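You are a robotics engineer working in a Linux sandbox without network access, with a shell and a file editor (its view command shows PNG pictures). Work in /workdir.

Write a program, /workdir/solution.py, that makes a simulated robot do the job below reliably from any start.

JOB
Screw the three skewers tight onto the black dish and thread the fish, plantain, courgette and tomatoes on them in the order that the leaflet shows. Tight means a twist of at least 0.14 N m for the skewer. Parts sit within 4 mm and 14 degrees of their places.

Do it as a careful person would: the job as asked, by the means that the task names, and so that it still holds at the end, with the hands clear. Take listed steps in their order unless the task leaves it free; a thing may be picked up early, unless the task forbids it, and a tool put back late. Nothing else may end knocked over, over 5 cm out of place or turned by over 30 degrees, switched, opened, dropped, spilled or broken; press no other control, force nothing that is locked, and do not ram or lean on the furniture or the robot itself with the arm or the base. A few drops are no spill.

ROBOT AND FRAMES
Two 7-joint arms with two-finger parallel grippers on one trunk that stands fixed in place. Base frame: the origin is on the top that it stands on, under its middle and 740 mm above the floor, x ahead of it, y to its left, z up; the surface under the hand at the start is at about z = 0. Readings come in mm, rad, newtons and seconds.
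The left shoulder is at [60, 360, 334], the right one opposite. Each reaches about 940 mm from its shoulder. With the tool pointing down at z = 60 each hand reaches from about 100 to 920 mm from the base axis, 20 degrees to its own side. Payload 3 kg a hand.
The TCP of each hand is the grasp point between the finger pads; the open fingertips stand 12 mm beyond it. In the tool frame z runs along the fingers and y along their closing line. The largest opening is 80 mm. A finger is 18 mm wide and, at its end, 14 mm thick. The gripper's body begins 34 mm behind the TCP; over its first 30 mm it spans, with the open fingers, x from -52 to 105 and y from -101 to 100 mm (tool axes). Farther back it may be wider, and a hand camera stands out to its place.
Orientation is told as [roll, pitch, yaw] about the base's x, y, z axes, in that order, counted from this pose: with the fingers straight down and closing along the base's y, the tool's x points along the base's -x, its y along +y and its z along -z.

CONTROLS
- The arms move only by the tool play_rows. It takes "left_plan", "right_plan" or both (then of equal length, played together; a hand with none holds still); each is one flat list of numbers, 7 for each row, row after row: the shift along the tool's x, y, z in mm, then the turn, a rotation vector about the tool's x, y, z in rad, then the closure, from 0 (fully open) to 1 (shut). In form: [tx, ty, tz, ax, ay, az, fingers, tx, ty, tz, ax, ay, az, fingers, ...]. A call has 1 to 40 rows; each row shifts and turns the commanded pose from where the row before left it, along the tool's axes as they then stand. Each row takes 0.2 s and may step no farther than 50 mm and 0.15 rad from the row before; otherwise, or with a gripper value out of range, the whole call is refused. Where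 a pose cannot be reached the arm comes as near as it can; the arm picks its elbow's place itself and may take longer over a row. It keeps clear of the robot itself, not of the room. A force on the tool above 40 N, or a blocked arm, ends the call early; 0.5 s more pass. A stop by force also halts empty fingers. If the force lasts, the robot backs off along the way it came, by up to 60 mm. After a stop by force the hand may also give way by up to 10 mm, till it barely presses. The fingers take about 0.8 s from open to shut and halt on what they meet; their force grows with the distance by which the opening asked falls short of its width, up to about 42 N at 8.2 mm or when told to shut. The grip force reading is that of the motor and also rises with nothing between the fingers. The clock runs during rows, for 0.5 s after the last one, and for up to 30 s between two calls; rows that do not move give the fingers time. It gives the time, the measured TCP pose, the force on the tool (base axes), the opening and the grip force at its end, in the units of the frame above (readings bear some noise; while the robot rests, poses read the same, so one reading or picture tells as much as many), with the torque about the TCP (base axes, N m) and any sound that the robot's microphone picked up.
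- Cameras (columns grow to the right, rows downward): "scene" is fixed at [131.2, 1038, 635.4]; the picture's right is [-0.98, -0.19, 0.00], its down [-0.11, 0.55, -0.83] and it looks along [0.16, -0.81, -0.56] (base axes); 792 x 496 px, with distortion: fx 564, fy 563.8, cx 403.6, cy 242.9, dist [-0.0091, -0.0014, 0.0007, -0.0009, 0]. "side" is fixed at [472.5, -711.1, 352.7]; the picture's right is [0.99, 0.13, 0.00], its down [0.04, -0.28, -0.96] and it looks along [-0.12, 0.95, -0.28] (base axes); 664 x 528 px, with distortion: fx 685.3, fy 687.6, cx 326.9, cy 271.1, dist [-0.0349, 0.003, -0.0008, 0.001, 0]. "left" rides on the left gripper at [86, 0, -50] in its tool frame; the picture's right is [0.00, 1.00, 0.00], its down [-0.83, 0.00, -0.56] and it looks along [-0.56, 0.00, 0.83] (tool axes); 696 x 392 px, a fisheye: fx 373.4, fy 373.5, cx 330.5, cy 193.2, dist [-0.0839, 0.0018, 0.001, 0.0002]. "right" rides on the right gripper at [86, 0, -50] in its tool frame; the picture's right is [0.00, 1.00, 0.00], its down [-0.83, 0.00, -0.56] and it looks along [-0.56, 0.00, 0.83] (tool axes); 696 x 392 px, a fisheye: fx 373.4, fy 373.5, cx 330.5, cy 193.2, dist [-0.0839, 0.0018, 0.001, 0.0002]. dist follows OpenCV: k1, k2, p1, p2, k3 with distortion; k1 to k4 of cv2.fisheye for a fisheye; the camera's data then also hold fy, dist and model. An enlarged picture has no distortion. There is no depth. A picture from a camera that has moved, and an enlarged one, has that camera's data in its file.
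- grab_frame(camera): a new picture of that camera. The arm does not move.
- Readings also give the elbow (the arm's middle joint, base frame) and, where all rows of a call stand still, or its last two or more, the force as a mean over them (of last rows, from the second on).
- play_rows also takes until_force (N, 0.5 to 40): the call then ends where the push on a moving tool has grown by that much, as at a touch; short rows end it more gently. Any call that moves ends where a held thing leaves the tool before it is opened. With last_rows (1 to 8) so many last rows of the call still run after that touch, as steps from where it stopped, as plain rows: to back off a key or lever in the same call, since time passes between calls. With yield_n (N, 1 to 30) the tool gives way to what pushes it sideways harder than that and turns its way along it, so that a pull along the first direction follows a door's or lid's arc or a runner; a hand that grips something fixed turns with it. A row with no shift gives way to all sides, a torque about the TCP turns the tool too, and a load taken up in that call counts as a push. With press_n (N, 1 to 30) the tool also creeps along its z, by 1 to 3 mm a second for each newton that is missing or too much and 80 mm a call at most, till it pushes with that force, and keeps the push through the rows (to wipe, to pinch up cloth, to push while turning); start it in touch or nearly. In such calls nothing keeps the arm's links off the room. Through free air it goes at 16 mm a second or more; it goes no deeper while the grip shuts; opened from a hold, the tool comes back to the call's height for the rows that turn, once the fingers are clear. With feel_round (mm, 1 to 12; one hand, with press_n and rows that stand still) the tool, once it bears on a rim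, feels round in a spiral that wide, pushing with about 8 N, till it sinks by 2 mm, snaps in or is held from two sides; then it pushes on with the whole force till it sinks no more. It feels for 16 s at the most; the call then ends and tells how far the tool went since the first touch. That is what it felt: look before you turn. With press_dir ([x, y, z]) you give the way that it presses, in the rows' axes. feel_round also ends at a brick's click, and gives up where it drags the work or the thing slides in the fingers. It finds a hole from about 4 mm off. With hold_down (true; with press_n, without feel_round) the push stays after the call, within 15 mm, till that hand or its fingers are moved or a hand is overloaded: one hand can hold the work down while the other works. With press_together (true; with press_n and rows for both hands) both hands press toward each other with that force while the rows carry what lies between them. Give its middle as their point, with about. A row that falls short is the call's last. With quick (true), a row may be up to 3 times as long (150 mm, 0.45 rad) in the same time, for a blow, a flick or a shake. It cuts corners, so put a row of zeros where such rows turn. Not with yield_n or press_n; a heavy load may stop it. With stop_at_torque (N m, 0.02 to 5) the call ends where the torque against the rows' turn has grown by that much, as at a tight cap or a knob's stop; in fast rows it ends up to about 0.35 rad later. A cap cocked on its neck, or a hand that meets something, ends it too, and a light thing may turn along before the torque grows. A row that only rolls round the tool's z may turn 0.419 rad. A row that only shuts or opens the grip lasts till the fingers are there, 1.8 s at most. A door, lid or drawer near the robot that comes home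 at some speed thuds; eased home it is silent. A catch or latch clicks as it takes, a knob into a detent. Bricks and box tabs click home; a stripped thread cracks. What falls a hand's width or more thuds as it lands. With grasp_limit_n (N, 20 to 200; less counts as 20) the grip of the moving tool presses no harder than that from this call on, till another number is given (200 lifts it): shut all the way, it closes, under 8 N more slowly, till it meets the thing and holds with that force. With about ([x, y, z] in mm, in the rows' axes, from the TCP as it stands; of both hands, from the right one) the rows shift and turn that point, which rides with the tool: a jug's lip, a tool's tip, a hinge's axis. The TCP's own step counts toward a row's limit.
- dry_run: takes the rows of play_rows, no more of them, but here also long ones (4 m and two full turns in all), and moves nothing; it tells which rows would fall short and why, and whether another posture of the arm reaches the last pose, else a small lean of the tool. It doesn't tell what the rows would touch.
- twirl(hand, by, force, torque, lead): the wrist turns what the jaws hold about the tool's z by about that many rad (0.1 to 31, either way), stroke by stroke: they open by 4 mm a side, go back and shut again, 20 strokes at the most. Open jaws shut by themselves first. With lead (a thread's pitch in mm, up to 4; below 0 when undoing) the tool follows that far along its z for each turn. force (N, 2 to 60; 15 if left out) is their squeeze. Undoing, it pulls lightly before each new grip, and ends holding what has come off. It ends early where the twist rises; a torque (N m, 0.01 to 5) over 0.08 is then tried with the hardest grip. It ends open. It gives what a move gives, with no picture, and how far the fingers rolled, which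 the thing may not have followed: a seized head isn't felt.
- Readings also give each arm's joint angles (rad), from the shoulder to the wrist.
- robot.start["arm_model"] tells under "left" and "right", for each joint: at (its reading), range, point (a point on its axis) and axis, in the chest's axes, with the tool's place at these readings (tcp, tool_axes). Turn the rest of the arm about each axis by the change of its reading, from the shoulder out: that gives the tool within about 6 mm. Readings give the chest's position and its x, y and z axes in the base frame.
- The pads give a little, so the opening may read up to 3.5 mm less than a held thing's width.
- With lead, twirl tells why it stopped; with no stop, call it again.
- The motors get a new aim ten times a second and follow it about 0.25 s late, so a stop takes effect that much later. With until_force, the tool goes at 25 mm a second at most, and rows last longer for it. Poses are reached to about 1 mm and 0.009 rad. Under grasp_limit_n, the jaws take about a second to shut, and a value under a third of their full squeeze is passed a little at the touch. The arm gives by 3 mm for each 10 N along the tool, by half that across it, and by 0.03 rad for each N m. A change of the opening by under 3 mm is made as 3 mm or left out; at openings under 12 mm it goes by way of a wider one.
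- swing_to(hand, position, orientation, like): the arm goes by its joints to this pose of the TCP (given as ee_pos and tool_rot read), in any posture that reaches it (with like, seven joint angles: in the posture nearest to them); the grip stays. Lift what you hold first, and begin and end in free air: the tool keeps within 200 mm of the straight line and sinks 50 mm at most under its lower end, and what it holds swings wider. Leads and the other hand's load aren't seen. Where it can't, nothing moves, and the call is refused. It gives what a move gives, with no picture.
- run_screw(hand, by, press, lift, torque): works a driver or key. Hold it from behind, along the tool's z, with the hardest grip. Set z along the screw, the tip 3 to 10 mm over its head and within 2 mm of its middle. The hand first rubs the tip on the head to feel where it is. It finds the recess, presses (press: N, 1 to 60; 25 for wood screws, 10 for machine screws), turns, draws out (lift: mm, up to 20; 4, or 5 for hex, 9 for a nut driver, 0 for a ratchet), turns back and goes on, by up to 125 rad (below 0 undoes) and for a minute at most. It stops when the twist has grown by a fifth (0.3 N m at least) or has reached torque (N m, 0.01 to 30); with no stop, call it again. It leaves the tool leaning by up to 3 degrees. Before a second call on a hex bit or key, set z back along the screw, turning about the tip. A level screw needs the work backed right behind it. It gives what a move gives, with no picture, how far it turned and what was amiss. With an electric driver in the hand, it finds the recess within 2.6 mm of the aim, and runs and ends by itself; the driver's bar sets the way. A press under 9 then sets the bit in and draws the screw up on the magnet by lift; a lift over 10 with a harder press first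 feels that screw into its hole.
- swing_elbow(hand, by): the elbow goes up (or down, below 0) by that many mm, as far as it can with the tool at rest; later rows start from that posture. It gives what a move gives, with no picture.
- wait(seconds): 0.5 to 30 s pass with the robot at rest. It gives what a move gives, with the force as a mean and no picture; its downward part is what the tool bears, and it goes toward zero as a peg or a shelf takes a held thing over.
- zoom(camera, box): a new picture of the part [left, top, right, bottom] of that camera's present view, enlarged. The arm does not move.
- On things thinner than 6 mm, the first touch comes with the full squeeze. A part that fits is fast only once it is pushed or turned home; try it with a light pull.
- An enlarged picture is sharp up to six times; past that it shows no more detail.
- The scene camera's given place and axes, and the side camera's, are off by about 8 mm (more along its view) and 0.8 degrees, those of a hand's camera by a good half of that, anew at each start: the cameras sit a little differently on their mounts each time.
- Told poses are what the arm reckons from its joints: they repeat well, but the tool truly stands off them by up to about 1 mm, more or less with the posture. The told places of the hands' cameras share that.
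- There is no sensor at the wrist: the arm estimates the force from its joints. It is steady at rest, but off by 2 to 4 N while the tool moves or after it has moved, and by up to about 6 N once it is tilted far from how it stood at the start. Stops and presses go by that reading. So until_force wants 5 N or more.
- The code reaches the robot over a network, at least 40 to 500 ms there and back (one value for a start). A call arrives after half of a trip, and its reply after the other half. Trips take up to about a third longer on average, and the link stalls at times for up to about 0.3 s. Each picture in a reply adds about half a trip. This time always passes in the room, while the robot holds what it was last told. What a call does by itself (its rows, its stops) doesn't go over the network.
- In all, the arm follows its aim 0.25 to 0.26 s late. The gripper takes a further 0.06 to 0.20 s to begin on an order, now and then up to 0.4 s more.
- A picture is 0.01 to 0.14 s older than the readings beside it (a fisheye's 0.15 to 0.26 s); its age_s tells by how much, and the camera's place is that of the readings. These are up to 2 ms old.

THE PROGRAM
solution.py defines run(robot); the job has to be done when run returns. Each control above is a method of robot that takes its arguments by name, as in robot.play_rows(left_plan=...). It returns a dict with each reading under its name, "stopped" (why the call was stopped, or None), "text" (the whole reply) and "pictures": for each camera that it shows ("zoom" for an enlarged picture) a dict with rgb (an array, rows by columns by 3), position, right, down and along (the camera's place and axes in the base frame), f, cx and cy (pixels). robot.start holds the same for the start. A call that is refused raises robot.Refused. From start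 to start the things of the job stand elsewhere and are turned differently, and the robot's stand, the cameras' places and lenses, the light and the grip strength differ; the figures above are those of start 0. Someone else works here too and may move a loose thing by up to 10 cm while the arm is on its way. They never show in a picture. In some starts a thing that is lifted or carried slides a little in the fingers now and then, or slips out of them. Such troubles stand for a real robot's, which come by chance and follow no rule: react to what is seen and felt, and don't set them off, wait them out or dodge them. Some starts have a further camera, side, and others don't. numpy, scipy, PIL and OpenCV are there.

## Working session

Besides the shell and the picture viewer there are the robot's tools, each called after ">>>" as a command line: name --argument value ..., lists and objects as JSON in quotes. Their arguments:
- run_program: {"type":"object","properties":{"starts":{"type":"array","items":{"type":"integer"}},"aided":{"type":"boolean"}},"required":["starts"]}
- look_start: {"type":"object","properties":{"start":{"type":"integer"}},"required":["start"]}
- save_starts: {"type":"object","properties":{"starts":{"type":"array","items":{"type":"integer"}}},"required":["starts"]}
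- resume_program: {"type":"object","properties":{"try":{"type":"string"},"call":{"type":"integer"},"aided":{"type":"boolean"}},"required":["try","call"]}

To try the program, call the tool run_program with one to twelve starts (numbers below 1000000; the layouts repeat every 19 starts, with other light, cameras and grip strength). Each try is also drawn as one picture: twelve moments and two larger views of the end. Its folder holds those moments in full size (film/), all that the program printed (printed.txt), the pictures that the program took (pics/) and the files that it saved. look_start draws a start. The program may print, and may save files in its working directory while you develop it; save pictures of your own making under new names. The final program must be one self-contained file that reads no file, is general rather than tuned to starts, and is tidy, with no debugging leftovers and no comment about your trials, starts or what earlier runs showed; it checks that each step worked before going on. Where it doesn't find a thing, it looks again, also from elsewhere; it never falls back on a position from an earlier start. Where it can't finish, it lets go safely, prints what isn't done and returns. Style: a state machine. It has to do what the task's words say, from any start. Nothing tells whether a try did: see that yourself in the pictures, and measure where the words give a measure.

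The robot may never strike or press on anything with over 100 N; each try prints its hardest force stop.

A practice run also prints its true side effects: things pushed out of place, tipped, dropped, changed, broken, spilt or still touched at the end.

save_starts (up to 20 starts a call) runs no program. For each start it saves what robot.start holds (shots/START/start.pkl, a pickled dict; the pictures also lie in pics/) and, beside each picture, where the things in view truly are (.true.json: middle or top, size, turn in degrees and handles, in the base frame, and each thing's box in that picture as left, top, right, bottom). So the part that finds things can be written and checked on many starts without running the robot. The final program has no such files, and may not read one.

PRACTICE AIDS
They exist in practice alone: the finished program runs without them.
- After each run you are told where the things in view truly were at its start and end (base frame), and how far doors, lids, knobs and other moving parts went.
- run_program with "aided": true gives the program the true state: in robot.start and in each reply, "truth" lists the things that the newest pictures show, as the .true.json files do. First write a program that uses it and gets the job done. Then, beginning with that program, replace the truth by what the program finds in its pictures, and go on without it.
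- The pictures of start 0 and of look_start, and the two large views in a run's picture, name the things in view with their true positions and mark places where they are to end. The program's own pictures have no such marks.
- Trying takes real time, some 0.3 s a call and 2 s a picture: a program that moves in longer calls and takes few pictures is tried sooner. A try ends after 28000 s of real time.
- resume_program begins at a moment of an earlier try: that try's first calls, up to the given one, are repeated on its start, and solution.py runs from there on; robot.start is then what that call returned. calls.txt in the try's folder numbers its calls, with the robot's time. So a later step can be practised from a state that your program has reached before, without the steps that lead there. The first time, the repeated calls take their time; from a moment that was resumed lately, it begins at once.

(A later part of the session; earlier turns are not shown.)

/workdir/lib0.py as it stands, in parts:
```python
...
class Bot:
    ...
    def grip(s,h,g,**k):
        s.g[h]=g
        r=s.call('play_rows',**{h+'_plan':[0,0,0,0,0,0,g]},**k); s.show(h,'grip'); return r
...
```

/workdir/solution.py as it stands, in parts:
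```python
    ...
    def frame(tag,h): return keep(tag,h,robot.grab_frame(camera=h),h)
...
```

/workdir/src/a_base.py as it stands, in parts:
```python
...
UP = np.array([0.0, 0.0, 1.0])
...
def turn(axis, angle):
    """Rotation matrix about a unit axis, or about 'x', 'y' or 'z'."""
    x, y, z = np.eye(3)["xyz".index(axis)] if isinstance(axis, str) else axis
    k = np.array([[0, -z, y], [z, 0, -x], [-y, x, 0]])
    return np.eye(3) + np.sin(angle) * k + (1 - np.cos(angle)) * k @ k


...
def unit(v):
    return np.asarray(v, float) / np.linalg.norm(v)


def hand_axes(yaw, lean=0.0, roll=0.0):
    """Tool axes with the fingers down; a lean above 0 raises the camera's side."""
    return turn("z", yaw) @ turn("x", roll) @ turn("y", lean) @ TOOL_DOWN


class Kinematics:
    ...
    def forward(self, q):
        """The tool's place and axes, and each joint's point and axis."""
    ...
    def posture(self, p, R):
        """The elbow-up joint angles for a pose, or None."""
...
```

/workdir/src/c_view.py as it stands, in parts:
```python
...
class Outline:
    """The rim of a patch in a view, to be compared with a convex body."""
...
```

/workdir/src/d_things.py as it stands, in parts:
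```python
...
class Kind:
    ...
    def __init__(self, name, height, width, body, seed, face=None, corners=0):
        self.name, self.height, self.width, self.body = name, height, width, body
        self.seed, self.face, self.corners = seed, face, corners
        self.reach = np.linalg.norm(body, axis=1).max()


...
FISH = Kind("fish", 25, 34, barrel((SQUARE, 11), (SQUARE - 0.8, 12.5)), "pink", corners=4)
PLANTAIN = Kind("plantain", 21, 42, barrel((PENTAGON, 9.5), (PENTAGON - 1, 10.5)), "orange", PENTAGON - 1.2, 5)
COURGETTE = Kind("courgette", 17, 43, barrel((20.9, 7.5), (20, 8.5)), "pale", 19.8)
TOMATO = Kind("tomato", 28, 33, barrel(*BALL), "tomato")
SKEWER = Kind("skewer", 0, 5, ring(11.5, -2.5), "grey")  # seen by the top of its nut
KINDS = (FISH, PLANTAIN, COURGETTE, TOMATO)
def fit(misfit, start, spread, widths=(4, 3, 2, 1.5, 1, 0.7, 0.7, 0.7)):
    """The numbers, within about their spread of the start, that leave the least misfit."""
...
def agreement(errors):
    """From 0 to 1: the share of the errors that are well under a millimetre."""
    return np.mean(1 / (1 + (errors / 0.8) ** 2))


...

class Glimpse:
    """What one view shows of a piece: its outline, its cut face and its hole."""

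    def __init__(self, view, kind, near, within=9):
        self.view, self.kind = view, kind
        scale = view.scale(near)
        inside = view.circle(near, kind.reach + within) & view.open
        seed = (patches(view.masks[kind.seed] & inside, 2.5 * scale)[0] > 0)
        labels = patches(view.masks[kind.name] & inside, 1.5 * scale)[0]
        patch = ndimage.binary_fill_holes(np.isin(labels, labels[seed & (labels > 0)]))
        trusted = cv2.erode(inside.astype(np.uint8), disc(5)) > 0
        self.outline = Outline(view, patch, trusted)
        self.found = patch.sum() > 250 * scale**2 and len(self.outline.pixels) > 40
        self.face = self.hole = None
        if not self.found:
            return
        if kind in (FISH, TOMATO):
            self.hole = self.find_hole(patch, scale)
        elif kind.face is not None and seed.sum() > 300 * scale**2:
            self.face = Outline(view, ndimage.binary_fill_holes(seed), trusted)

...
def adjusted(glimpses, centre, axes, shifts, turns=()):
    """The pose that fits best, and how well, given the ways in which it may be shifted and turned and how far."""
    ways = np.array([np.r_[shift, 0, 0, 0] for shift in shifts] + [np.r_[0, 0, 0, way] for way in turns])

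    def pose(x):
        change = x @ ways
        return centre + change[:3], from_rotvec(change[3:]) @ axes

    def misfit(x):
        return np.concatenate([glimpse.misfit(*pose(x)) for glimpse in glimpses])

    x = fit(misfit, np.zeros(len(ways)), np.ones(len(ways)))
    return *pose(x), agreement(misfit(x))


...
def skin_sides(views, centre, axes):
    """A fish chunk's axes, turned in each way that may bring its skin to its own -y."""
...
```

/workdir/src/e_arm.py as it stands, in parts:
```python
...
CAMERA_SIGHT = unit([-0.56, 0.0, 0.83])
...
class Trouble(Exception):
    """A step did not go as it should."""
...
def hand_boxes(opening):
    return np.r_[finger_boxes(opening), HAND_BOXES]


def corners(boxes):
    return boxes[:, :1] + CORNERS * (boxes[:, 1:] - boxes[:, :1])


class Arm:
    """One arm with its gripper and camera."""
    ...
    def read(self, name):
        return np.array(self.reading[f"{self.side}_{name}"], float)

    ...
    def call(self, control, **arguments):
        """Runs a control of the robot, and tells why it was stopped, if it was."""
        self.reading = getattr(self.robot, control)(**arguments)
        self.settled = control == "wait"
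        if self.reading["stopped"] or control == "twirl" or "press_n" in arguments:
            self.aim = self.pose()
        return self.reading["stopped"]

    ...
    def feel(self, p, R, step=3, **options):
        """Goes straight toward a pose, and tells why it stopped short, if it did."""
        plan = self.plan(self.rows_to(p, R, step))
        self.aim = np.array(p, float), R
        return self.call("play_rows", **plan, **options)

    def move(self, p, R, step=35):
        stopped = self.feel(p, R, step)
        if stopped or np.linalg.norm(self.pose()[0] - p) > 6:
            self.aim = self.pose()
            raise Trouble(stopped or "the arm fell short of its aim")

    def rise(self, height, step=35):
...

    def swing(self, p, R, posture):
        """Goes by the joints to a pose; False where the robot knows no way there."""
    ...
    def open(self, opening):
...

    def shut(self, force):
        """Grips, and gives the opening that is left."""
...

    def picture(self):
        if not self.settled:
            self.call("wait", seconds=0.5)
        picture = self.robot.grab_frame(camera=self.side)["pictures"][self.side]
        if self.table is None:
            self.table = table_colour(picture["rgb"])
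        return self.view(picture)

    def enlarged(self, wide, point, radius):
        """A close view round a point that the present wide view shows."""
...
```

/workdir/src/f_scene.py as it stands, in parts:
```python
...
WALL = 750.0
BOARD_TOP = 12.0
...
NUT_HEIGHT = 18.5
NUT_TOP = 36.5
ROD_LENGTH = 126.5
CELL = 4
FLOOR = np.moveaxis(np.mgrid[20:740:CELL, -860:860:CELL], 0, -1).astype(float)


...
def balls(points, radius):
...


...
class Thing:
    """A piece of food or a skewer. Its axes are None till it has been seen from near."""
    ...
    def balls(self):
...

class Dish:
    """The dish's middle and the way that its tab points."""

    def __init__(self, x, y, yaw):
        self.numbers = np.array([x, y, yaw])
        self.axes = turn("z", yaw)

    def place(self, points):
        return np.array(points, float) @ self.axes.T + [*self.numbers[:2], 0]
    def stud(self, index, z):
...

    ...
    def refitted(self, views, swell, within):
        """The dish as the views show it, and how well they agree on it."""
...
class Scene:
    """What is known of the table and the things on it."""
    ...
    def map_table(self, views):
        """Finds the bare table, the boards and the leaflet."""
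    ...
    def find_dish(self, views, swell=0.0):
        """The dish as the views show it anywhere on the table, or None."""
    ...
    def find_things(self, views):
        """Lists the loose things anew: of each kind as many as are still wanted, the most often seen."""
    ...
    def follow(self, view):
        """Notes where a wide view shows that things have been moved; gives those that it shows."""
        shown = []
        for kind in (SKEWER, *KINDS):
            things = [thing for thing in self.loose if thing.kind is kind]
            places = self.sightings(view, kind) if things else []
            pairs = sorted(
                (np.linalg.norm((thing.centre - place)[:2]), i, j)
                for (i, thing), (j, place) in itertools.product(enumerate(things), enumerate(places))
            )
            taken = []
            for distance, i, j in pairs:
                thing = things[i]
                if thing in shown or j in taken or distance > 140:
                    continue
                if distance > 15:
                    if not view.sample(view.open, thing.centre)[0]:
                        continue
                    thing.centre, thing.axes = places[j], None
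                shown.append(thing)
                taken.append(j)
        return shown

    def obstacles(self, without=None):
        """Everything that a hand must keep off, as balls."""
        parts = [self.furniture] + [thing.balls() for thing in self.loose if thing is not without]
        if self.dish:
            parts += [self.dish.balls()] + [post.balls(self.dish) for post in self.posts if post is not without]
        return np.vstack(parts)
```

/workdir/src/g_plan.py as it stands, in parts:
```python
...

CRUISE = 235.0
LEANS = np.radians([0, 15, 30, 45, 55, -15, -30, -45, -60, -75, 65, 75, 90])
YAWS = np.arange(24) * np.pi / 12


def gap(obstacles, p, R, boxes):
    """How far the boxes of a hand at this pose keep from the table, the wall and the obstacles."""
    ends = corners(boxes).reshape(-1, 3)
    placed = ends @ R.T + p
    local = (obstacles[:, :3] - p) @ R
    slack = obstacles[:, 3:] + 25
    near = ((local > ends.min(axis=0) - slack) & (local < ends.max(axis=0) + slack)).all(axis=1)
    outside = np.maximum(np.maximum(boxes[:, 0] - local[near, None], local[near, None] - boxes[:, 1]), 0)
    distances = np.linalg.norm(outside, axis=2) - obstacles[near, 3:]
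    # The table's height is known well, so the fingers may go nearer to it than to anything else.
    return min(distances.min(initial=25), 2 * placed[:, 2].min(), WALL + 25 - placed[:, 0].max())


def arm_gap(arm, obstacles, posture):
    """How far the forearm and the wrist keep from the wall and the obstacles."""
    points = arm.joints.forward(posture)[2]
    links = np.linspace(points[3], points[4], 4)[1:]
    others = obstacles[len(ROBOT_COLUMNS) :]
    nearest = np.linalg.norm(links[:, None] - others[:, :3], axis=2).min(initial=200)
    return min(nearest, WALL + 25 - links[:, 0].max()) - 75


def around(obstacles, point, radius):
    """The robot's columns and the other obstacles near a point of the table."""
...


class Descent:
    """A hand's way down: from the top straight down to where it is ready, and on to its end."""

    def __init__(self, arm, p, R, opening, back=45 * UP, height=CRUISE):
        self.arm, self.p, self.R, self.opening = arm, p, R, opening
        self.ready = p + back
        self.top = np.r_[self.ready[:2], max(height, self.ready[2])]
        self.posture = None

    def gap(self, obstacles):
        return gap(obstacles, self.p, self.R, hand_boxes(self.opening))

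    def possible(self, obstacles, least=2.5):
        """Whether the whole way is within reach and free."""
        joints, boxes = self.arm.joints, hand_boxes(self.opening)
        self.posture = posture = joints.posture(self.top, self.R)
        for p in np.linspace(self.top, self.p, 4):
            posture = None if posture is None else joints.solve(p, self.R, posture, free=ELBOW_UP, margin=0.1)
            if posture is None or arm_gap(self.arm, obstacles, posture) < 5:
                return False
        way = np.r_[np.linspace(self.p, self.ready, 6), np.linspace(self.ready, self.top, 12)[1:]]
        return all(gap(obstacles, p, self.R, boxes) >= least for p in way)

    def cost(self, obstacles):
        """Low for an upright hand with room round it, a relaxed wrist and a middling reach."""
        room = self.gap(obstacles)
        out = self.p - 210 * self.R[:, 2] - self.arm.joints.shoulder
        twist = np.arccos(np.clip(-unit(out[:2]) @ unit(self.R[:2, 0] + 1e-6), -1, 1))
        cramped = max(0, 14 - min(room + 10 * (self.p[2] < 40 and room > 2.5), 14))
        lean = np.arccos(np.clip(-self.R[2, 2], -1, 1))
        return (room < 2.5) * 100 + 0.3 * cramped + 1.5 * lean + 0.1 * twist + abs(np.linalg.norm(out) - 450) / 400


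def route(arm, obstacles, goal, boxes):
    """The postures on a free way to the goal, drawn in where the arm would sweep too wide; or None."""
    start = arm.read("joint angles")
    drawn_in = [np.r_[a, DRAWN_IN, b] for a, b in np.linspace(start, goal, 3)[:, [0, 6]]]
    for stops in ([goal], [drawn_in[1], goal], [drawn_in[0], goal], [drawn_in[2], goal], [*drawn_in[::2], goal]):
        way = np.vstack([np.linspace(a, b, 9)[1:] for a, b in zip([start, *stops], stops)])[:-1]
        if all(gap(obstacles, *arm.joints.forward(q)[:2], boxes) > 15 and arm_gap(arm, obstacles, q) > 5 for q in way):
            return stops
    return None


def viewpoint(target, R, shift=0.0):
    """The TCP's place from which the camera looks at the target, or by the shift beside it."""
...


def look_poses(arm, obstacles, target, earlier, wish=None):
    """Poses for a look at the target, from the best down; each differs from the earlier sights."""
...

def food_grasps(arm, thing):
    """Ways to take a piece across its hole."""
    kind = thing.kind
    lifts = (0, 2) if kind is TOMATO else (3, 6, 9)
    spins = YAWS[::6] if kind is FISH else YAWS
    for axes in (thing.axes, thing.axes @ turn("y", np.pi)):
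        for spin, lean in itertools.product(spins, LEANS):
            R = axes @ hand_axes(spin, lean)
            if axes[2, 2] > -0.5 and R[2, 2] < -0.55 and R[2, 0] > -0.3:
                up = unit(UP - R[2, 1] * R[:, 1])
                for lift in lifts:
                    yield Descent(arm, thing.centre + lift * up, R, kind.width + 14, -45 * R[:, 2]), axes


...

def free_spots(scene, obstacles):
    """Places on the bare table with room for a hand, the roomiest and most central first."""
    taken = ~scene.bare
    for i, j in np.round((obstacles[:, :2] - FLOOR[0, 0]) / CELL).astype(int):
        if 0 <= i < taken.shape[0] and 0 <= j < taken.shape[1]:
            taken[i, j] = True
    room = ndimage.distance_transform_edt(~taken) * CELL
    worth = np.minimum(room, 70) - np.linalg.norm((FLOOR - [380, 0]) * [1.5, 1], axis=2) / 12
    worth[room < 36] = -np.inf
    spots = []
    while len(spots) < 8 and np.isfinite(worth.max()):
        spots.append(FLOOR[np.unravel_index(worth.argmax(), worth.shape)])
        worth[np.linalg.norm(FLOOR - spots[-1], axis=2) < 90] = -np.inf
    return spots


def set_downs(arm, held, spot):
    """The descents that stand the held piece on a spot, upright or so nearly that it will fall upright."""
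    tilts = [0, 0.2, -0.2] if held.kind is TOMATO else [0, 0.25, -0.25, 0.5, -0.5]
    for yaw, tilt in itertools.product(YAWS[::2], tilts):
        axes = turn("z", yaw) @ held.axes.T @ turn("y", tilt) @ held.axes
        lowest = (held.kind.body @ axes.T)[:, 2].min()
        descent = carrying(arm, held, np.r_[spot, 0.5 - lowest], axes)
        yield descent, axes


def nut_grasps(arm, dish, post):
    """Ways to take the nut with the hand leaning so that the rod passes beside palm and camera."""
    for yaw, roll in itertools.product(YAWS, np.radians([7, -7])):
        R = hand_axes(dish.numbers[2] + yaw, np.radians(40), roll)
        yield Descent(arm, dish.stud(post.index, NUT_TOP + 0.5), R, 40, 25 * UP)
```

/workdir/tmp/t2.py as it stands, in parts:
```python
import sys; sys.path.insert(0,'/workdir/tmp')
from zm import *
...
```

```bash
cd /workdir; cat > /tmp/sub.py <<'E'
def sub(f,a,b):
    f='/workdir/src/'+f; s=open(f).read(); assert s.count(a)==1,(f,s.count(a),a); open(f,'w').write(s.replace(a,b))
def span(f,a,b,new):
    f='/workdir/src/'+f; s=open(f).read(); i=s.index(a); j=s.index(b,i) if b else len(s); open(f,'w').write(s[:i]+new+s[j:])
E
cp /tmp/sub.py tmp/sub.py; python - <<'E'
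import sys; sys.path.insert(0,'tmp')
from sub import *
span('g_plan.py','def gap(','def arm_gap','''def clearance(obstacles, p, R, boxes):
    """How far the boxes of a hand at this pose keep from the obstacles, up to 25 mm."""
    local = (obstacles[:, :3] - p) @ R
    slack = obstacles[:, 3:] + 25
    near = ((local > boxes[:, 0].min(axis=0) - slack) & (local < boxes[:, 1].max(axis=0) + slack)).all(axis=1)
    outside = np.maximum(np.maximum(boxes[:, 0] - local[near, None], local[near, None] - boxes[:, 1]), 0)
    return (np.linalg.norm(outside, axis=2) - obstacles[near, 3:]).min(initial=25)


def gap(obstacles, p, R, boxes):
    """The clearance with the table and the wall counted in; the table's height is known best."""
    placed = corners(boxes).reshape(-1, 3) @ R.T + p
    return min(clearance(obstacles, p, R, boxes), 2 * placed[:, 2].min(), WALL + 25 - placed[:, 0].max())


''')
span('g_plan.py','    def gap(self','    def possible','')
sub('g_plan.py','def possible(self, obstacles, least=2.5)','def possible(self, obstacles)')
sub('g_plan.py','''        return all(gap(obstacles, p, self.R, boxes) >= least for p in way)
''','''        gaps = [gap(obstacles, p, self.R, boxes) for p in way]
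        return min(gaps) >= LEAST_GAP and gaps[-1] > CRUISE_GAP
''')
span('g_plan.py','        room = self.gap(obstacles)','def route','''        boxes = hand_boxes(self.opening)
        room = gap(obstacles, self.p, self.R, boxes)
        if room < LEAST_GAP:
            return np.inf
        lowest = self.p[2] + (corners(boxes) @ self.R[2]).min()
        beside = clearance(obstacles[obstacles[:, 2] + obstacles[:, 3] > lowest], self.p, self.R, boxes)
        out = self.p - 210 * self.R[:, 2] - self.arm.joints.shoulder
        twist = np.arccos(np.clip(-unit(out[:2]) @ unit(self.R[:2, 0] + 1e-6), -1, 1))
        lean = np.arccos(np.clip(-self.R[2, 2], -1, 1))
        cramped = 0.2 * max(0, 12 - beside) + 0.1 * max(0, 5 - room)
        return cramped + 1.5 * lean + 0.1 * twist + abs(np.linalg.norm(out) - 450) / 400 + self.drawback


def usable(descents, obstacles):
    """Those of the descents that are possible, the best first."""
    descents = list(descents)
    if descents:
        obstacles = around(obstacles, descents[0].p, 400)
        nearby = around(obstacles, descents[0].p, 230)
        costs = [descent.cost(nearby) for descent in descents]
        yield from (descents[i] for i in np.argsort(costs) if costs[i] < np.inf and descents[i].possible(obstacles))


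''')
sub('g_plan.py','''    def __init__(self, arm, p, R, opening, back=45 * UP, height=CRUISE):
        self.arm, self.p, self.R, self.opening = arm, p, R, opening
        self.ready = p + back
        self.top = np.r_[self.ready[:2], max(height, self.ready[2])]
''','''    def __init__(self, arm, p, R, opening, back=45 * UP, held=None, drawback=0.0):
        self.arm, self.p, self.R, self.opening = arm, p, R, opening
        self.held, self.drawback = held, drawback
        self.ready = p + back
        self.top = np.r_[self.ready[:2], cruise(held)]
''')
sub('g_plan.py','''CRUISE = 235.0
''','''CRUISE = 235.0
CRUISE_GAP = 15.0
LEAST_GAP = 2.5
''')
sub('g_plan.py','''class Descent:''','''def cruise(held):
    """The height at which a hand, with what it holds, passes over the skewers."""
    return CRUISE + 95 * (held is not None and held.kind is SKEWER)


class Descent:''')
sub('g_plan.py','''        if all(gap(obstacles, *arm.joints.forward(q)[:2], boxes) > 15 and arm_gap(arm, obstacles, q) > 5 for q in way):
            return stops
    return None
''','''        if all(free(arm, obstacles, q, boxes) for q in way):
            yield stops
''')
sub('g_plan.py','''def route(arm, obstacles, goal, boxes):
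    """The postures on a free way to the goal, drawn in where the arm would sweep too wide; or None."""''','''def free(arm, obstacles, posture, boxes):
    p, R = arm.joints.forward(posture)[:2]
    return gap(obstacles, p, R, boxes) > CRUISE_GAP - 3 and arm_gap(arm, obstacles, posture) > 0


def routes(arm, obstacles, goal, boxes):
    """The postures on each free way to the goal: straight there, or drawn in so as not to sweep wide."""''')
sub('g_plan.py','zip([start, *stops], stops)])[:-1]','zip([start, *stops], stops)])[::-1]')
span('g_plan.py','def food_grasps','def free_spots','''def taking(arm, thing, axes, p, R, **options):
    """The descent that takes a thing, and the thing as the tool's frame will have it."""
    held = Thing(thing.kind, (thing.centre - p) @ R, R.T @ axes)
    return Descent(arm, p, R, thing.kind.opening, held=held, **options)


def grasps(arm, thing):
    """Ways to take a skewer near its tip, or a piece of food across its hole."""
    kind = thing.kind
    if kind is SKEWER:
        p = thing.centre + GRIP_HEIGHT * thing.axes[:, 2]
        for spin, lean in itertools.product(YAWS, LEANS[:5]):
            yield taking(arm, thing, thing.axes, p, thing.axes @ hand_axes(spin, lean))
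        return
    lifts = (0, 2) if kind is TOMATO else (3, 6, 9)
    spins = YAWS[::6] if kind is FISH else YAWS
    for axes, spin, lean in itertools.product((thing.axes, thing.axes @ turn("y", np.pi)), spins, LEANS):
        R = axes @ hand_axes(spin, lean)
        if axes[2, 2] > -0.5 and R[2, 2] < -0.55 and R[2, 0] > -0.3:
            up = unit(UP - R[2, 1] * R[:, 1])
            for lift in lifts:
                yield taking(arm, thing, axes, thing.centre + lift * up, R, back=-45 * R[:, 2], drawback=lift / 30)


def carrying(arm, held, centre, axes, **options):
    """The descent that brings what the hand holds to this pose."""
    R = axes @ held.axes.T
    return Descent(arm, centre - R @ held.centre, R, held.kind.opening, held=held, **options)


def deliveries(arm, held, dish, post):
    """The descents that bring what the hand holds onto a stud or a skewer, turned as the leaflet shows."""
    kind = held.kind
    if not -0.3 < np.arctan2(held.axes[0, 2], -held.axes[2, 2]) < 1.05:
        return []
    spins = {FISH: [0], PLANTAIN: np.arange(5) * 0.4 * np.pi}.get(kind, YAWS)
    poses = [dish.axes @ turn("z", spin) for spin in spins]
    if kind is SKEWER:
        return [carrying(arm, held, dish.stud(post.index, NUT_TOP), axes, back=22 * UP) for axes in poses]
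    depth = 29 - held.centre @ held.axes[:, 2]
    back = (depth + kind.height / 2 + 12) * UP
    return [carrying(arm, held, dish.stud(post.index, TIP - depth), axes, back=back) for axes in poses]


''')
span('g_plan.py','def set_downs','def nut_grasps','''def set_downs(arm, held, spot):
    """The descents that stand the held piece on a spot, upright or so nearly that it will fall upright."""
    tilts = [0, 0.2, -0.2] if held.kind is TOMATO else [0, 0.25, -0.25, 0.5, -0.5]
    for yaw, tilt in itertools.product(YAWS[::2], tilts):
        axes = turn("z", yaw) @ held.axes.T @ turn("y", tilt) @ held.axes
        lowest = (held.kind.body @ axes.T)[:, 2].min()
        yield carrying(arm, held, np.r_[spot, 0.5 - lowest], axes, drawback=3 * abs(tilt))


def rod_grasps(arm, dish, post):
    """Ways to take a skewer on its stud with the hand upright, so that the wrist can spin it."""
    return [Descent(arm, dish.stud(post.index, NUT_TOP + GRIP_HEIGHT + 3), hand_axes(yaw), 40) for yaw in YAWS]


''')
sub('f_scene.py','''ROD_LENGTH = 126.5
''','''ROD_LENGTH = 126.5
TIP = NUT_TOP + ROD_LENGTH
GRIP_HEIGHT = ROD_LENGTH - 24
''')
sub('d_things.py','''        self.reach = np''','''        self.opening = max(width + 14, 26)
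        self.reach = np''')
sub('d_things.py','''        patch = ndimage.binary_fill_holes(np.isin(labels, labels[seed & (labels > 0)]))
''','''        patch = solid(np.isin(labels, labels[seed & (labels > 0)]), 7 * scale)
''')
sub('d_things.py','Outline(view, ndimage.binary_fill_holes(seed), trusted)','Outline(view, solid(seed, 7 * scale), trusted)')
sub('d_things.py','''class Glimpse:''','''def solid(mask, slit):
    """A mask without its holes, and without slits as narrow as given."""
    closed = cv2.morphologyEx(mask.astype(np.uint8), cv2.MORPH_CLOSE, np.ones((int(slit) // 2 * 2 + 1,) * 2))
    return ndimage.binary_fill_holes(closed)


class Glimpse:''')
sub('f_scene.py','''moved; gives those that it shows."""
        shown = []''','''moved; gives where it shows each."""
        shown = {}''')
sub('f_scene.py','shown.append(thing)','shown[thing] = places[j]')
sub('e_arm.py','''    def picture(self):''','''    def twirl(self):
        """Spins what the fingers hold; gives how far they rolled and why they stopped, if they did."""
        stopped = self.call("twirl", hand=self.side, by=31, force=30, torque=0.2, lead=1.0)
        self.closure = 1 - float(self.read("opening")) / 80
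        return stopped

    def picture(self):''')
E
cat > src/h_job.py <<'E'
from g_plan import *

# The leaflet's three skewers, from the one farthest from the dish's tab, each from the bottom up.
RECIPES = (
    (PLANTAIN, FISH, COURGETTE, TOMATO),
    (COURGETTE, TOMATO, PLANTAIN, FISH),
    (FISH, COURGETTE, TOMATO, PLANTAIN),
)
MOST_TROUBLES = 14
SURVEY_POSES = ((480, 403, 42), (480, 420, 12), (160, 420, 12), (160, 403, 42))  # y, x, lean
CALIBRATION_POSES = (  # yaw from the arm's own direction, lean, sideways shift
    (0, 34, 130),
    (0, 34, -130),
    (0, 5, 0),
    (90, 15, 0),
    (150, 5, 0),
    (-90, 15, 0),
    (-150, 5, 0),
    (60, 45, 0),
    (-60, 45, 0),
    (0, 55, 0),
    (0, 45, 70),
)


class Job:
    """The state machine. Each state does one step, checks it and gives the next state."""

    def __init__(self, robot):
        self.robot = robot
        self.arms = [Arm(robot, "left"), Arm(robot, "right")]
        self.arm = self.arms[0]
        self.scene = Scene(RECIPES)
        self.post = self.thing = self.held = self.descent = None
        self.surveys = self.troubles = self.misses = 0

    def run(self, state):
        while state:
            try:
                state = state()
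            except (Trouble, self.robot.Refused) as trouble:
                print(f"{state.__name__}: {trouble}")
                self.troubles += 1
                state = self.recover if self.troubles < MOST_TROUBLES + 6 else self.report

    # Getting about

    def use(self, arm):
        """Makes this the working arm, with the other one out of its way."""
        for other in self.arms:
            if other is not arm:
                self.park(other)
        self.arm = arm

    def park(self, arm):
        if not arm.parked:
            self.arm, side = arm, arm.outward
            if not any(self.go(np.array([x, side * 740, 430.0]), hand_axes(side * 1.3, 0.2)) for x in (150, 260)):
                raise Trouble(f"the {arm.side} arm has no way aside")
            arm.parked = True

    def go(self, p, R):
        """Brings the working hand to a pose in free air; False where there is no way."""
        arm, boxes = self.arm, hand_boxes(80)
        goal = arm.joints.posture(p, R)
        if goal is None:
            return False
        if self.held:
            load = self.held.balls()[:, :3]
            boxes = np.r_[boxes, [[load.min(axis=0) - 5, load.max(axis=0) + 5]]]
        arm.rise(cruise(self.held))
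        for stops in routes(arm, self.scene.obstacles(self.held and self.thing), goal, boxes):
            if all(arm.swing(*arm.joints.forward(q)[:2], q) for q in stops[:-1]):
                return arm.swing(p, R, goal)
        return False

    def begin(self, descents):
        """Brings a hand to the top of the first of these descents that it can get to."""
        for descent in itertools.islice(descents, 12):
            self.use(descent.arm)
            if self.go(descent.top, descent.R):
                self.descent = descent
                return True
        return False

    def with_either_arm(self, descents, without):
        """The usable descents of the working arm, and then those of the other."""
        for arm in sorted(self.arms, key=lambda arm: arm is not self.arm):
            yield from itertools.islice(usable(descents(arm), self.scene.obstacles(without)), 6)

    def lower(self, below=0.0, step=4, force=8):
        """Goes to the end of the descent, or so far below; gives by how much something stopped the hand."""
        descent = self.descent
        end = descent.p - below * UP
        stopped = self.arm.feel(end, descent.R, step, until_force=force)
        return np.linalg.norm(self.arm.pose()[0] - end) if stopped else 0.0

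    def withdraw(self):
        """Goes back up the way that the hand came down."""
        arm, descent = self.arm, self.descent
        if descent and arm.aim[0][2] < descent.ready[2] - 2:
            way = unit(descent.ready - descent.p)
            arm.move(arm.aim[0] + way * (descent.ready[2] - arm.aim[0][2]) / way[2], arm.aim[1], 12)
        self.descent = None
        arm.rise(cruise(self.held))

    def release(self, opening):
        self.arm.open(opening)
        self.held = None
        self.withdraw()

    def holds(self, kind):
        return self.arm.closure == 1 and max(kind.width - 9, 2.5) < self.arm.read("opening") < kind.width + 5

    def held_pose(self):
        p, R = self.arm.pose()
        return p + R @ self.held.centre, R @ self.held.axes

    def look(self, target, earlier, wish=None):
        """A wide view of the target, along another sight than the earlier ones."""
        for p, R in look_poses(self.arm, around(self.scene.obstacles(), target, 250), target, earlier, wish):
            if self.go(p, R):
                earlier.append(R @ CAMERA_SIGHT)
                return self.arm.picture()
        raise Trouble("there is no place to look from")

    def check_dish(self, view):
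        """Measures the dish anew, also where it has been moved."""
        scene, swell = self.scene, self.arm.swell
        dish, quality = scene.dish.refitted([view], swell, 10)
        if quality < 0.55:
            dish, quality = (scene.find_dish([view], swell) or dish).refitted([view], swell, 10)
        if quality < 0.55:
            raise Trouble("the dish is not where it was")
        scene.dish = dish

    # States: getting to know the table

    def start(self):
        for arm in self.arms:
            p, R = arm.aim
            arm.feel(np.r_[p[:2], max(p[2], 400)], R, 35)
        return self.survey

    def survey(self):
        """Maps the table and lists the things on it, from somewhere else each time."""
        scene, views = self.scene, {}
        aside = (0, 1, -1)[self.surveys % 3]
        self.surveys += 1
        self.thing = None
        for arm in sorted(self.arms, key=lambda arm: arm is not self.arm):
            self.use(arm)
            arm.open(80)
            poses = [([x, arm.outward * y + 90 * aside, 430.0], np.radians(lean)) for y, x, lean in SURVEY_POSES]
            views[arm] = [arm.picture() for p, lean in poses if self.go(np.array(p), hand_axes(0.3 * aside, lean))]
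        every = [view for some in views.values() for view in some]
        scene.map_table(every)
        dish = scene.find_dish(every)
        if dish is None:
            raise Trouble("the dish is not to be seen")
        scene.dish = dish
        for arm in sorted(self.arms, key=lambda arm: arm is not self.arm):
            if not arm.mount.any():
                self.calibrate(arm, views[arm])
        scene.map_table(every)
        scene.find_things(every)
        return self.choose

    def calibrate(self, arm, surveyed):
        """Measures how a hand's camera sits on its mount, from the dish's outline in many views."""
        self.use(arm)
        dish, views = self.scene.dish, []
        target = dish.stud(1, 15)
        ahead = np.arctan2(*(target - arm.joints.shoulder)[1::-1])
        for yaw, lean, shift in CALIBRATION_POSES:
            R = hand_axes(ahead + np.radians(yaw), np.radians(lean))
            if len(views) < 6 and self.go(viewpoint(target, R, shift), R):
                views.append(arm.picture())
        near = [view for view in surveyed if np.linalg.norm((view.eye - target)[:2]) < 330]
        outlines = [outline for outline in (dish.outline(view, 28) for view in views + near) if len(outline.pixels) > 100]

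        def misfit(x):
            for outline in outlines:
                outline.view.place(x[3:9])
            return np.concatenate([Dish(*x[:3]).misfit(outline, x[9]) for outline in outlines])

        if len(outlines) < 4:
            raise Trouble("too few views show the dish")
        x = fit(misfit, np.r_[dish.numbers, np.zeros(6), -0.6], [10, 10, 0.1, 3, 3, 3, 0.005, 0.005, 0.005, 0.3])
        if agreement(misfit(x)) < 0.65:
            raise Trouble("the views of the dish do not agree")
        self.scene.dish, arm.mount, arm.swell = Dish(*x[:3]), x[3:9], x[9]
        for view in surveyed:
            view.place(arm.mount)

    def choose(self):
        """Picks the next step: first the skewers, from the middle one, then the food layer by layer."""
        posts = self.scene.posts
        layer = min(post.threaded for post in posts)
        self.thing, self.misses = None, 0
        self.post = next((post for post in (posts[1], posts[0], posts[2]) if not post.tight), None)
        if layer == len(RECIPES[0]) or self.troubles >= MOST_TROUBLES:
            return self.finish
        if self.post is None:
            wanted = [(post, post.recipe[layer]) for post in posts if post.threaded == layer]
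        elif self.post.has_skewer:
            return self.tighten if self.post.screwed else self.screw
        else:
            wanted = [(self.post, SKEWER)]
        things = [(post, thing) for post, kind in wanted for thing in self.scene.loose if thing.kind is kind]
        if not things:
            raise Trouble(f"no {wanted[0][1].name} is to be seen")
        arm, self.post, self.thing = min(((arm, *pair) for arm in self.arms for pair in things), key=self.effort)
        self.use(arm)
        return self.locate

    def effort(self, option):
        arm, post, thing = option
        places = np.array([thing.centre, self.scene.dish.stud(post.index, 0)])
        reach = np.linalg.norm((places - arm.joints.shoulder)[:, :2], axis=1)
        strain = np.maximum(350 - reach, 0) / 150 + np.maximum(reach - 620, 0) / 60
        return strain.sum() + 0.5 * (arm is not self.arm) + thing.failures

    # States: fetching a thing

    def locate(self):
        """Measures the chosen thing's pose from two or more sides."""
        thing, glimpses, sights, wish = self.thing, [], [], None
        self.arm.open(80)
        for _ in range(6):
            wide, before = self.look(thing.centre, sights, wish), thing.centre
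            place = self.scene.follow(wide).get(thing, thing.centre)
            if thing.centre is not before:
                glimpses = []
            glimpse = Glimpse(self.arm.enlarged(wide, place, 45), thing.kind, place, 12)
            glimpses += [glimpse] * int(glimpse.found)
            if len(sights) > len(glimpses) + 2:
                break
            if len(glimpses) < 2:
                continue
            centre, axes, quality = resting_pose(glimpses, place)
            if quality < 0.55:
                glimpses = glimpses[-1:]
                continue
            turned = skin_sides([g.view for g in glimpses], centre, axes) if thing.kind is FISH else [axes]
            thing.centre, thing.axes = centre, turned[0]
            if len(turned) == 1 or len(glimpses) > 3:
                return self.pick
            wish = unit(sum(-axes[:, 1] * [1, 1, 0] for axes in turned[:2]) + 0.01 * turned[0][:, 1] * [-1, -1, 0])
        raise Trouble(f"the {thing.kind.name} is not where it was")

    def ways_down(self, arm, held, direct):
        """The usable descents for a held thing: to its post, or else to a place where it can be taken anew."""
        scene = self.scene
        if direct:
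            obstacles = scene.obstacles(self.post, self.thing)
            return usable(deliveries(arm, held, scene.dish, self.post), obstacles)
        obstacles = scene.obstacles(self.thing)
        if held.kind is SKEWER:
            return usable((carrying(arm, held, self.thing.centre, turn("z", yaw)) for yaw in YAWS), obstacles)
        spots = free_spots(scene, obstacles)
        return itertools.chain.from_iterable(usable(set_downs(arm, held, spot), obstacles) for spot in spots)

    def good_grasps(self):
        """The usable grasps from which the thing can be brought to its post, then those for a new grip."""
        obstacles, verdicts = self.scene.obstacles(self.thing), {}
        for direct, arm in itertools.product((True, False), sorted(self.arms, key=lambda arm: arm is not self.arm)):
            for grasp in usable(grasps(arm, self.thing), obstacles):
                held = grasp.held
                shape = held.axes if held.kind is FISH and direct else held.axes[:, 2]
                key = direct, arm, tuple(shape.round(1).ravel()), 0 if direct else held.centre.round(-1).sum()
                if key not in verdicts:
                    verdicts[key] = any(self.ways_down(arm, held, direct))
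                if verdicts[key]:
                    yield grasp

    def pick(self):
        """Takes the thing, after a last look from close by."""
        thing = self.thing
        if not self.begin(self.good_grasps()):
            raise Trouble(f"there is no way to take the {thing.kind.name}")
        arm, grasp = self.arm, self.descent
        arm.open(grasp.opening)
        arm.move(grasp.ready, grasp.R)
        wide = arm.picture()
        glimpse = Glimpse(wide, thing.kind, thing.centre)
        centre, _, quality = adjusted([glimpse], thing.centre, thing.axes, 3 * np.eye(3)[:2])
        if quality < 0.4 or np.linalg.norm(centre - thing.centre) > 5:
            self.withdraw()
            thing.failures += 0.5
            self.troubles += 0.25
            return self.locate if self.troubles < MOST_TROUBLES else self.finish
        if self.lower(step=5) > 3:
            raise Trouble(f"something stopped the hand short of the {thing.kind.name}")
        arm.shut(200 if thing.kind is SKEWER else 20)
        if not self.holds(thing.kind):
            raise Trouble(f"the fingers did not get the {thing.kind.name}")
        self.held = grasp.held
        self.withdraw()
        return self.carry

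    def carry(self):
        """Brings the held thing over its post, or sets it down where this grip will not do."""
        self.check_hold()
        return self.align if self.begin(self.ways_down(self.arm, self.held, True)) else self.set_down

    def check_hold(self):
        if not self.holds(self.held.kind):
            raise Trouble(f"the {self.held.kind.name} has slipped out of the fingers")

    def check_held(self, wide):
        """Measures how the thing lies between the fingers."""
        centre, axes = self.held_pose()
        kind, (p, R) = self.held.kind, self.arm.pose()
        glimpse = Glimpse(self.arm.enlarged(wide, centre, 40), kind, centre, 14)
        adjusted([glimpse], centre, axes, R.T * [[3], [0.7], [3]], [0.1 * R[:, 1]])

    def align(self):
        """Measures the dish and the held thing, and brings the two into line."""
        arm = self.arm
        for _ in range(4):
            wide = arm.picture()
            self.check_hold()
            self.check_dish(wide)
            self.scene.follow(wide)
            self.check_held(wide)
            p, R = arm.aim
            options = deliveries(arm, self.held, self.scene.dish, self.post)
            descent = max(options, key=lambda option: np.trace(option.R @ R.T), default=None)
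            if descent is None or not descent.possible(self.scene.obstacles(self.post, self.thing)):
                self.withdraw()
                self.troubles += 0.5
                return self.carry
            self.descent = descent
            if np.linalg.norm((descent.ready - p)[:2]) > 15:
                arm.rise(descent.top[2])
                arm.move(descent.top, descent.R)
            arm.move(descent.ready, descent.R, 25)
            if np.linalg.norm(descent.ready - p) < 5:
                return self.seat if self.held.kind is SKEWER else self.thread
        raise Trouble(f"the {self.held.kind.name} does not come into line")

    def set_down(self):
        """Puts the held thing on the table, or a skewer back on its peg."""
        self.check_hold()
        if not self.begin(self.ways_down(self.arm, self.held, False)):
            raise Trouble(f"there is no room for the {self.held.kind.name}")
        descent = self.descent
        self.arm.move(descent.ready, descent.R)
        self.lower(below=2, force=6)
        self.thing.centre, self.thing.axes = self.held_pose()[0], None
        self.troubles += 0.25
        self.release(descent.opening + 10)
        return self.locate if self.troubles < MOST_TROUBLES else self.finish

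    # States: fitting a thing

    def seat(self):
        """Sets the skewer's nut over the stud."""
        arm = self.arm
        self.lower(below=1, step=2, force=6)
        if self.held_pose()[0][2] > NUT_TOP + 8:
            arm.feel(*arm.aim, press_n=6, feel_round=4, press_dir=(-UP @ arm.aim[1]).tolist())
        self.check_hold()
        if self.held_pose()[0][2] > NUT_TOP + 8:
            raise Trouble("the nut does not go over the stud")
        self.scene.loose.remove(self.thing)
        self.post.has_skewer, self.held, self.thing = True, None, None
        if arm.aim[1][2, 2] > -0.998:
            self.release(40)
        return self.screw

    def screw(self):
        """Spins the skewer down its thread till it stops."""
        scene, post = self.scene, self.post
        if not self.holds(SKEWER):
            self.reach_post(rod_grasps)
            self.arm.shut(200)
            if not self.holds(SKEWER):
                raise Trouble("the fingers did not get the skewer")
        stopped = None
        for _ in range(3):
            stopped = stopped or self.arm.twirl()
        if not stopped or not ("too hard" in stopped or "twist" in stopped):
            raise Trouble(stopped or "the skewer turns without end")
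        post.screwed = True
        self.release(26)
        return self.tighten

    def reach_post(self, ways):
        """Brings open fingers round a part of the post's skewer."""
        scene, post = self.scene, self.post
        if not self.begin(self.with_either_arm(lambda arm: ways(arm, scene.dish, post), post)):
            raise Trouble("there is no way to the skewer")
        arm, descent, before = self.arm, self.descent, scene.dish.stud(post.index, 0)
        arm.open(descent.opening)
        self.check_dish(arm.picture())
        shift = scene.dish.stud(post.index, 0) - before
        if np.linalg.norm(shift) > 8:
            self.troubles += 0.5
            return self.reach_post(ways)
        descent.p = descent.p + shift
        arm.move(descent.top + shift, descent.R)
        if self.lower(step=6) > 3:
            raise Trouble("something stopped the hand short of the skewer")

    def tighten(self):
        """Turns the nut till it resists, and on till it slips in a measured grip."""
        self.reach_post(nut_grasps)
        arm = self.arm
        p, R = arm.aim
        if not 18 < arm.shut(32) < 31:
            raise Trouble("the fingers did not get the nut")
        resisted = arm.feel(p, turn("z", -0.25) @ R, 0.15, stop_at_torque=0.15)
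        arm.feel(p, turn("z", -0.2) @ arm.aim[1], 0.15)
        arm.open(40)
        arm.move(p, R)
        self.withdraw()
        if not resisted:
            raise Trouble("the nut did not resist")
        self.post.tight = True
        return self.choose

    def thread(self):
        """Lowers the piece over the skewer's tip and lets it slide down."""
        arm, kind = self.arm, self.held.kind
        self.lower(step=3, force=6)
        self.check_hold()
        if self.held_pose()[0][2] - kind.height / 2 > TIP - 14:
            raise Trouble(f"the {kind.name} does not go over the tip")
        self.release(kind.opening)
        return self.inspect

    def inspect(self):
        """Looks whether the piece has come to rest where it belongs."""
        post, kind = self.post, self.thing.kind
        wide = self.arm.picture()
        dish = self.scene.dish
        place = dish.stud(post.index, post.level(post.threaded) + kind.height / 2)
        glimpse = Glimpse(self.arm.enlarged(wide, place, 45), kind, place, 14)
        centre, _, quality = adjusted([glimpse], place, dish.axes, np.diag([1, 1, 8]), [0.2 * UP])
        if quality < 0.3 or centre[2] > place[2] + 8:
            raise Trouble(f"the {kind.name} is not in its place")
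        self.scene.loose.remove(self.thing)
        post.threaded += 1
        return self.choose

    # States: mishaps and the end

    def recover(self):
        """Backs off, and goes on with what the hand still holds or else takes stock."""
        arm = self.arm
        arm.call("wait", seconds=0.5)
        if self.thing:
            self.thing.failures += 1
        if self.held and self.holds(self.held.kind):
            self.withdraw()
            self.misses += 1
            return self.carry if self.misses % 3 and self.troubles < MOST_TROUBLES else self.set_down
        self.release(max(arm.read("opening") + 8 * (arm.closure == 1), 30))
        return self.survey if self.troubles < MOST_TROUBLES else self.finish

    def finish(self):
        for arm in sorted(self.arms, key=lambda arm: arm is not self.arm):
            self.park(arm)
        return self.report

    def report(self):
        for post in self.scene.posts:
            missing = [kind.name for kind in post.recipe[post.threaded :]]
            if not post.tight:
                print(f"Not done: skewer {post.index + 1} is not screwed tight.")
            if missing:
                print(f"Not done: skewer {post.index + 1} lacks {', '.join(missing)}.")


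def run(robot):
    job = Job(robot)
    job.run(job.start)
E
python - <<'E'
import sys; sys.path.insert(0,'/workdir/tmp')
from sub import *
sub('f_scene.py','''    def obstacles(self, without=None):''','''    def obstacles(self, *without):''')
sub('f_scene.py','if thing is not without]','if thing not in without]')
sub('f_scene.py','if post is not without]','if post not in without]')
sub('f_scene.py','''class Dish:''','''def resting_pose(glimpses, near):
    """A loose thing's pose, and how well it fits; one that stands upright is put level on the table or a board."""
    kind = glimpses[0].kind
    if kind is SKEWER:
        return adjusted(glimpses, np.r_[near[:2], BOARD_TOP + NUT_HEIGHT], np.eye(3), 5 * np.eye(3)[:2])
    centre, axes, quality = fit_piece(glimpses)
    if axes[2, 2] < np.cos(np.radians(8)):
        return centre, axes, quality
    for height in np.array([0, BOARD_TOP]) + kind.height / 2:
        if abs(centre[2] - height) < 4:
            centre[2] = height
    level = turn("z", np.arctan2(axes[1, 0], axes[0, 0]))
    return adjusted(glimpses, centre, level, 3 * np.eye(3)[:2], [0.1 * UP])[:2] + (quality,)


class Dish:''')
sub('d_things.py','''    ways = np.array([np.r_[shift''','''    if not all(glimpse.found for glimpse in glimpses):
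        return centre, axes, 0.0
    ways = np.array([np.r_[shift''')
sub('e_arm.py','''; gives how far they rolled and why they stopped, if they did."""''',''', and tells why they stopped, if they did."""''')
E
cat > build.py <<'E'
import sys,re,glob
out=[open('/workdir/src/00_head.txt').read()]
for f in sorted(glob.glob('/workdir/src/[a-h]_*.py')):
    out.append(re.sub(r'^from [a-h]_\w+ import \*\n','',open(f).read(),flags=re.M).strip('\n'))
s=out[0]+'\n'+out[1]
for part in out[2:]: s+=('\n\n\n')+part
s+='\n'
if 'dev' in sys.argv: s+='\n\n'+open('/workdir/src/dev.py').read().replace('RESUME=None','RESUME=%r'%(sys.argv[2] if len(sys.argv)>2 else None))
open('/workdir/solution.py','w').write(s); print(len(s.split('\n')),'lines')
E
cat > src/00_head.txt <<'E'
"""Screws three skewers onto the black dish and threads the food on them as the leaflet shows.

Lengths are in mm, angles in rad, places in the robot's base frame. Things are found by their
colours in the hand cameras' pictures, and measured by fitting their shapes to their outlines.
"""
E
cat > src/dev.py <<'E'
# ---- development hooks
import pickle,time as _t,os,glob,sys as _sys
RESUME=None
np.set_printoptions(suppress=True,precision=2,linewidth=200)
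D=dict(time=0,truth=[],shots=[],state='',n=0,job=None)
def _kind(n): return {k.name:k for k in (*KINDS,SKEWER)}[n]
class _P(pickle.Pickler):
    def persistent_id(s,o):
        if isinstance(o,Kind): return ('kind',o.name)
        if isinstance(o,Proxy): return ('robot',)
        if isinstance(o,type) and o.__name__ in('Job','Arm','Scene','Dish','Post','Thing','Descent','Kinematics'): return ('class',o.__name__)
        if isinstance(o,dict) and 'pictures' in o: return ('reading',{k:v for k,v in o.items() if k not in('pictures','truth')})
class _U(pickle.Unpickler):
    def persistent_load(s,p): return _kind(p[1]) if p[0]=='kind' else D['robot'] if p[0]=='robot' else globals()[p[1]] if p[0]=='class' else p[1]
def log(*a): print('  ',*a,flush=True)
class Proxy:
    def __init__(s,r): s.r=r; s.start=r.start; s.Refused=r.Refused
    def __getattr__(s,n):
        def f(**k):
            D['n']+=1
            try: r=getattr(s.r,n)(**k)
            except s.Refused as e: log('REFUSED',n,str(e)[:80],np.round(k.get('position',0))); raise
            D['time']=r.get('time',D['time'])
            if r.get('pictures'):
                T=r.get('truth') or []; D['truth']=T['things'] if isinstance(T,dict) else T
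            h=k.get('hand') or ('left' if 'left_plan' in k else 'right')
            extra=[l for l in r['text'].split('\n') if not l.startswith(('left','right','chest','time','stopped'))] if n in('twirl','play_rows','swing_to','wait') else []
            if r.get('stopped') or any(extra) or any(x in k for x in('until_force','stop_at_torque','grasp_limit_n','press_n')):
                log('#%d'%D['n'],n,{a:b for a,b in k.items() if a in('until_force','stop_at_torque','grasp_limit_n','press_n')},r[h+'_ee_pos'],'F',r[h+'_force'],'Tz',r[h+'_ft_torque'][2],'op',r[h+'_opening'],r[h+'_gripper_force'],(r['stopped'] or '')[:110].replace('the force on the tool changed by as much as was asked; the commanded pose now lies on the row','TOUCH'),' | '.join(extra)[:300])
            return r
        return f
def truth_of(kind,c):
    T=[t for t in D['truth'] if kind.name in t['name'] and t['size'][0]<60]
    if not T: return ''
    def cen(t): return np.array(t['centre'],float)-([0,0,54] if kind is SKEWER else 0)
    t=min(T,key=lambda t:np.linalg.norm(cen(t)-c)); return 'err %s tilt %s yaw %s'%((c-cen(t)).round(1),t['tilt'],t['yaw'])
def _pose(A): return 'tilt %.0f yaw %.0f'%(np.degrees(np.arccos(min(1,A[2,2]))),np.degrees(np.arctan2(A[1,0],A[0,0])))
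_adj=adjusted
def adjusted(g,c,A,*a,**k):
    r=_adj(g,c,A,*a,**k); who=_sys._getframe(1).f_code.co_name
    if who not in('fit_piece','<listcomp>'): log(who,g[0].kind.name,r[0].round(1),'d',(r[0]-c).round(1),_pose(r[1]),'q %.2f'%r[2],'||',truth_of(g[0].kind,r[0]))
    return r
_fp=fit_piece
def fit_piece(g):
    r=_fp(g); log('fit',len(g),r[0].round(1),_pose(r[1]),'q %.2f'%r[2],'||',truth_of(g[0].kind,r[0])); return r
_rf=Dish.refitted
def _refitted(s,*a):
    d,q=_rf(s,*a); log('dish',d.numbers.round(3),'d',(d.numbers-s.numbers).round(2),'q %.2f'%q); return d,q
Dish.refitted=_refitted
_cal=Job.calibrate
def _calibrate(s,arm,v):
    _cal(s,arm,v); log('calibrated',arm.side,arm.mount[:3],np.degrees(arm.mount[3:]),'swell %.2f'%arm.swell,s.scene.dish.numbers,[(t['centre'],t['yaw']) for t in D['truth'] if 'dish' in t['name']])
Job.calibrate=_calibrate
_beg=Job.begin
def _begin(s,d):
    r=_beg(s,d)
    if r: d=s.descent; log('descent',d.arm.side,d.p.round(),'yaw %.0f lean %.0f roll %.0f'%(np.degrees(np.arctan2(-d.R[0,1],d.R[1,1])),np.degrees(np.arcsin(d.R[2,0])),np.degrees(np.arcsin(d.R[2,1]))),d.held and (d.held.centre.round(1),d.held.axes[:,2].round(2)))
    else: log('no descent')
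    return r
Job.begin=_begin
_view=Arm.view
def _v(s,pic):
    v=_view(s,pic); j=D['job']; q={k:x for k,x in pic.items() if k!='rgb'}; q['png']=cv2.imencode('.png',pic['rgb'])[1]
    D['shots'].append(dict(state=D['state'],n=D['n'],hand=s.side,pic=q,p=s.pose()[0],R=s.pose()[1],mount=s.mount,T=s.table,swell=s.swell,opening=float(s.read('opening')),truth=D['truth'],kind=j.thing and j.thing.kind.name,
        thing=j.thing and (j.thing.centre,j.thing.axes),held=j.held and (j.held.centre,j.held.axes),dish=j.scene.dish and j.scene.dish.numbers,post=j.post and (j.post.index,j.post.threaded)))
    return v
Arm.view=_v
def _wrap(name):
    f=getattr(Job,name)
    def g(s):
        D['state']=name
        with open('st_%04d_%s.pkl'%(D['n'],name),'wb') as o: _P(o).dump(s)
        print('== #%d t=%.0f cpu=%.0f %s %s %s'%(D['n'],D['time'],_t.process_time(),name,s.arm.side,(s.thing.kind.name,s.thing.centre.round(),s.post.index) if s.thing else ''),flush=True)
        r=f(s)
        if name=='survey': log([(t.kind.name[:4],*t.centre[:2].round().astype(int).tolist()) for t in s.scene.loose])
        return r
    g.__name__=name; setattr(Job,name,g)
for _n in [n for n in 'start survey choose locate pick carry align set_down seat screw tighten thread inspect recover finish report push_down raise_skewer review'.split() if hasattr(Job,n)]: _wrap(_n)
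def run(robot):
    D['robot']=robot=Proxy(robot)
    try:
        if RESUME:
            job=_U(open(RESUME,'rb')).load(); n,state=os.path.basename(RESUME)[3:-4].split('_',1); D['n']=int(n)
        else: job,state=Job(robot),'start'
        D['job']=job; job.run(getattr(job,state))
    finally: pickle.dump(D['shots'],open('shots.pkl','wb'))
E
python build.py dev; python -c "import solution"
```

```text
1583 lines
```

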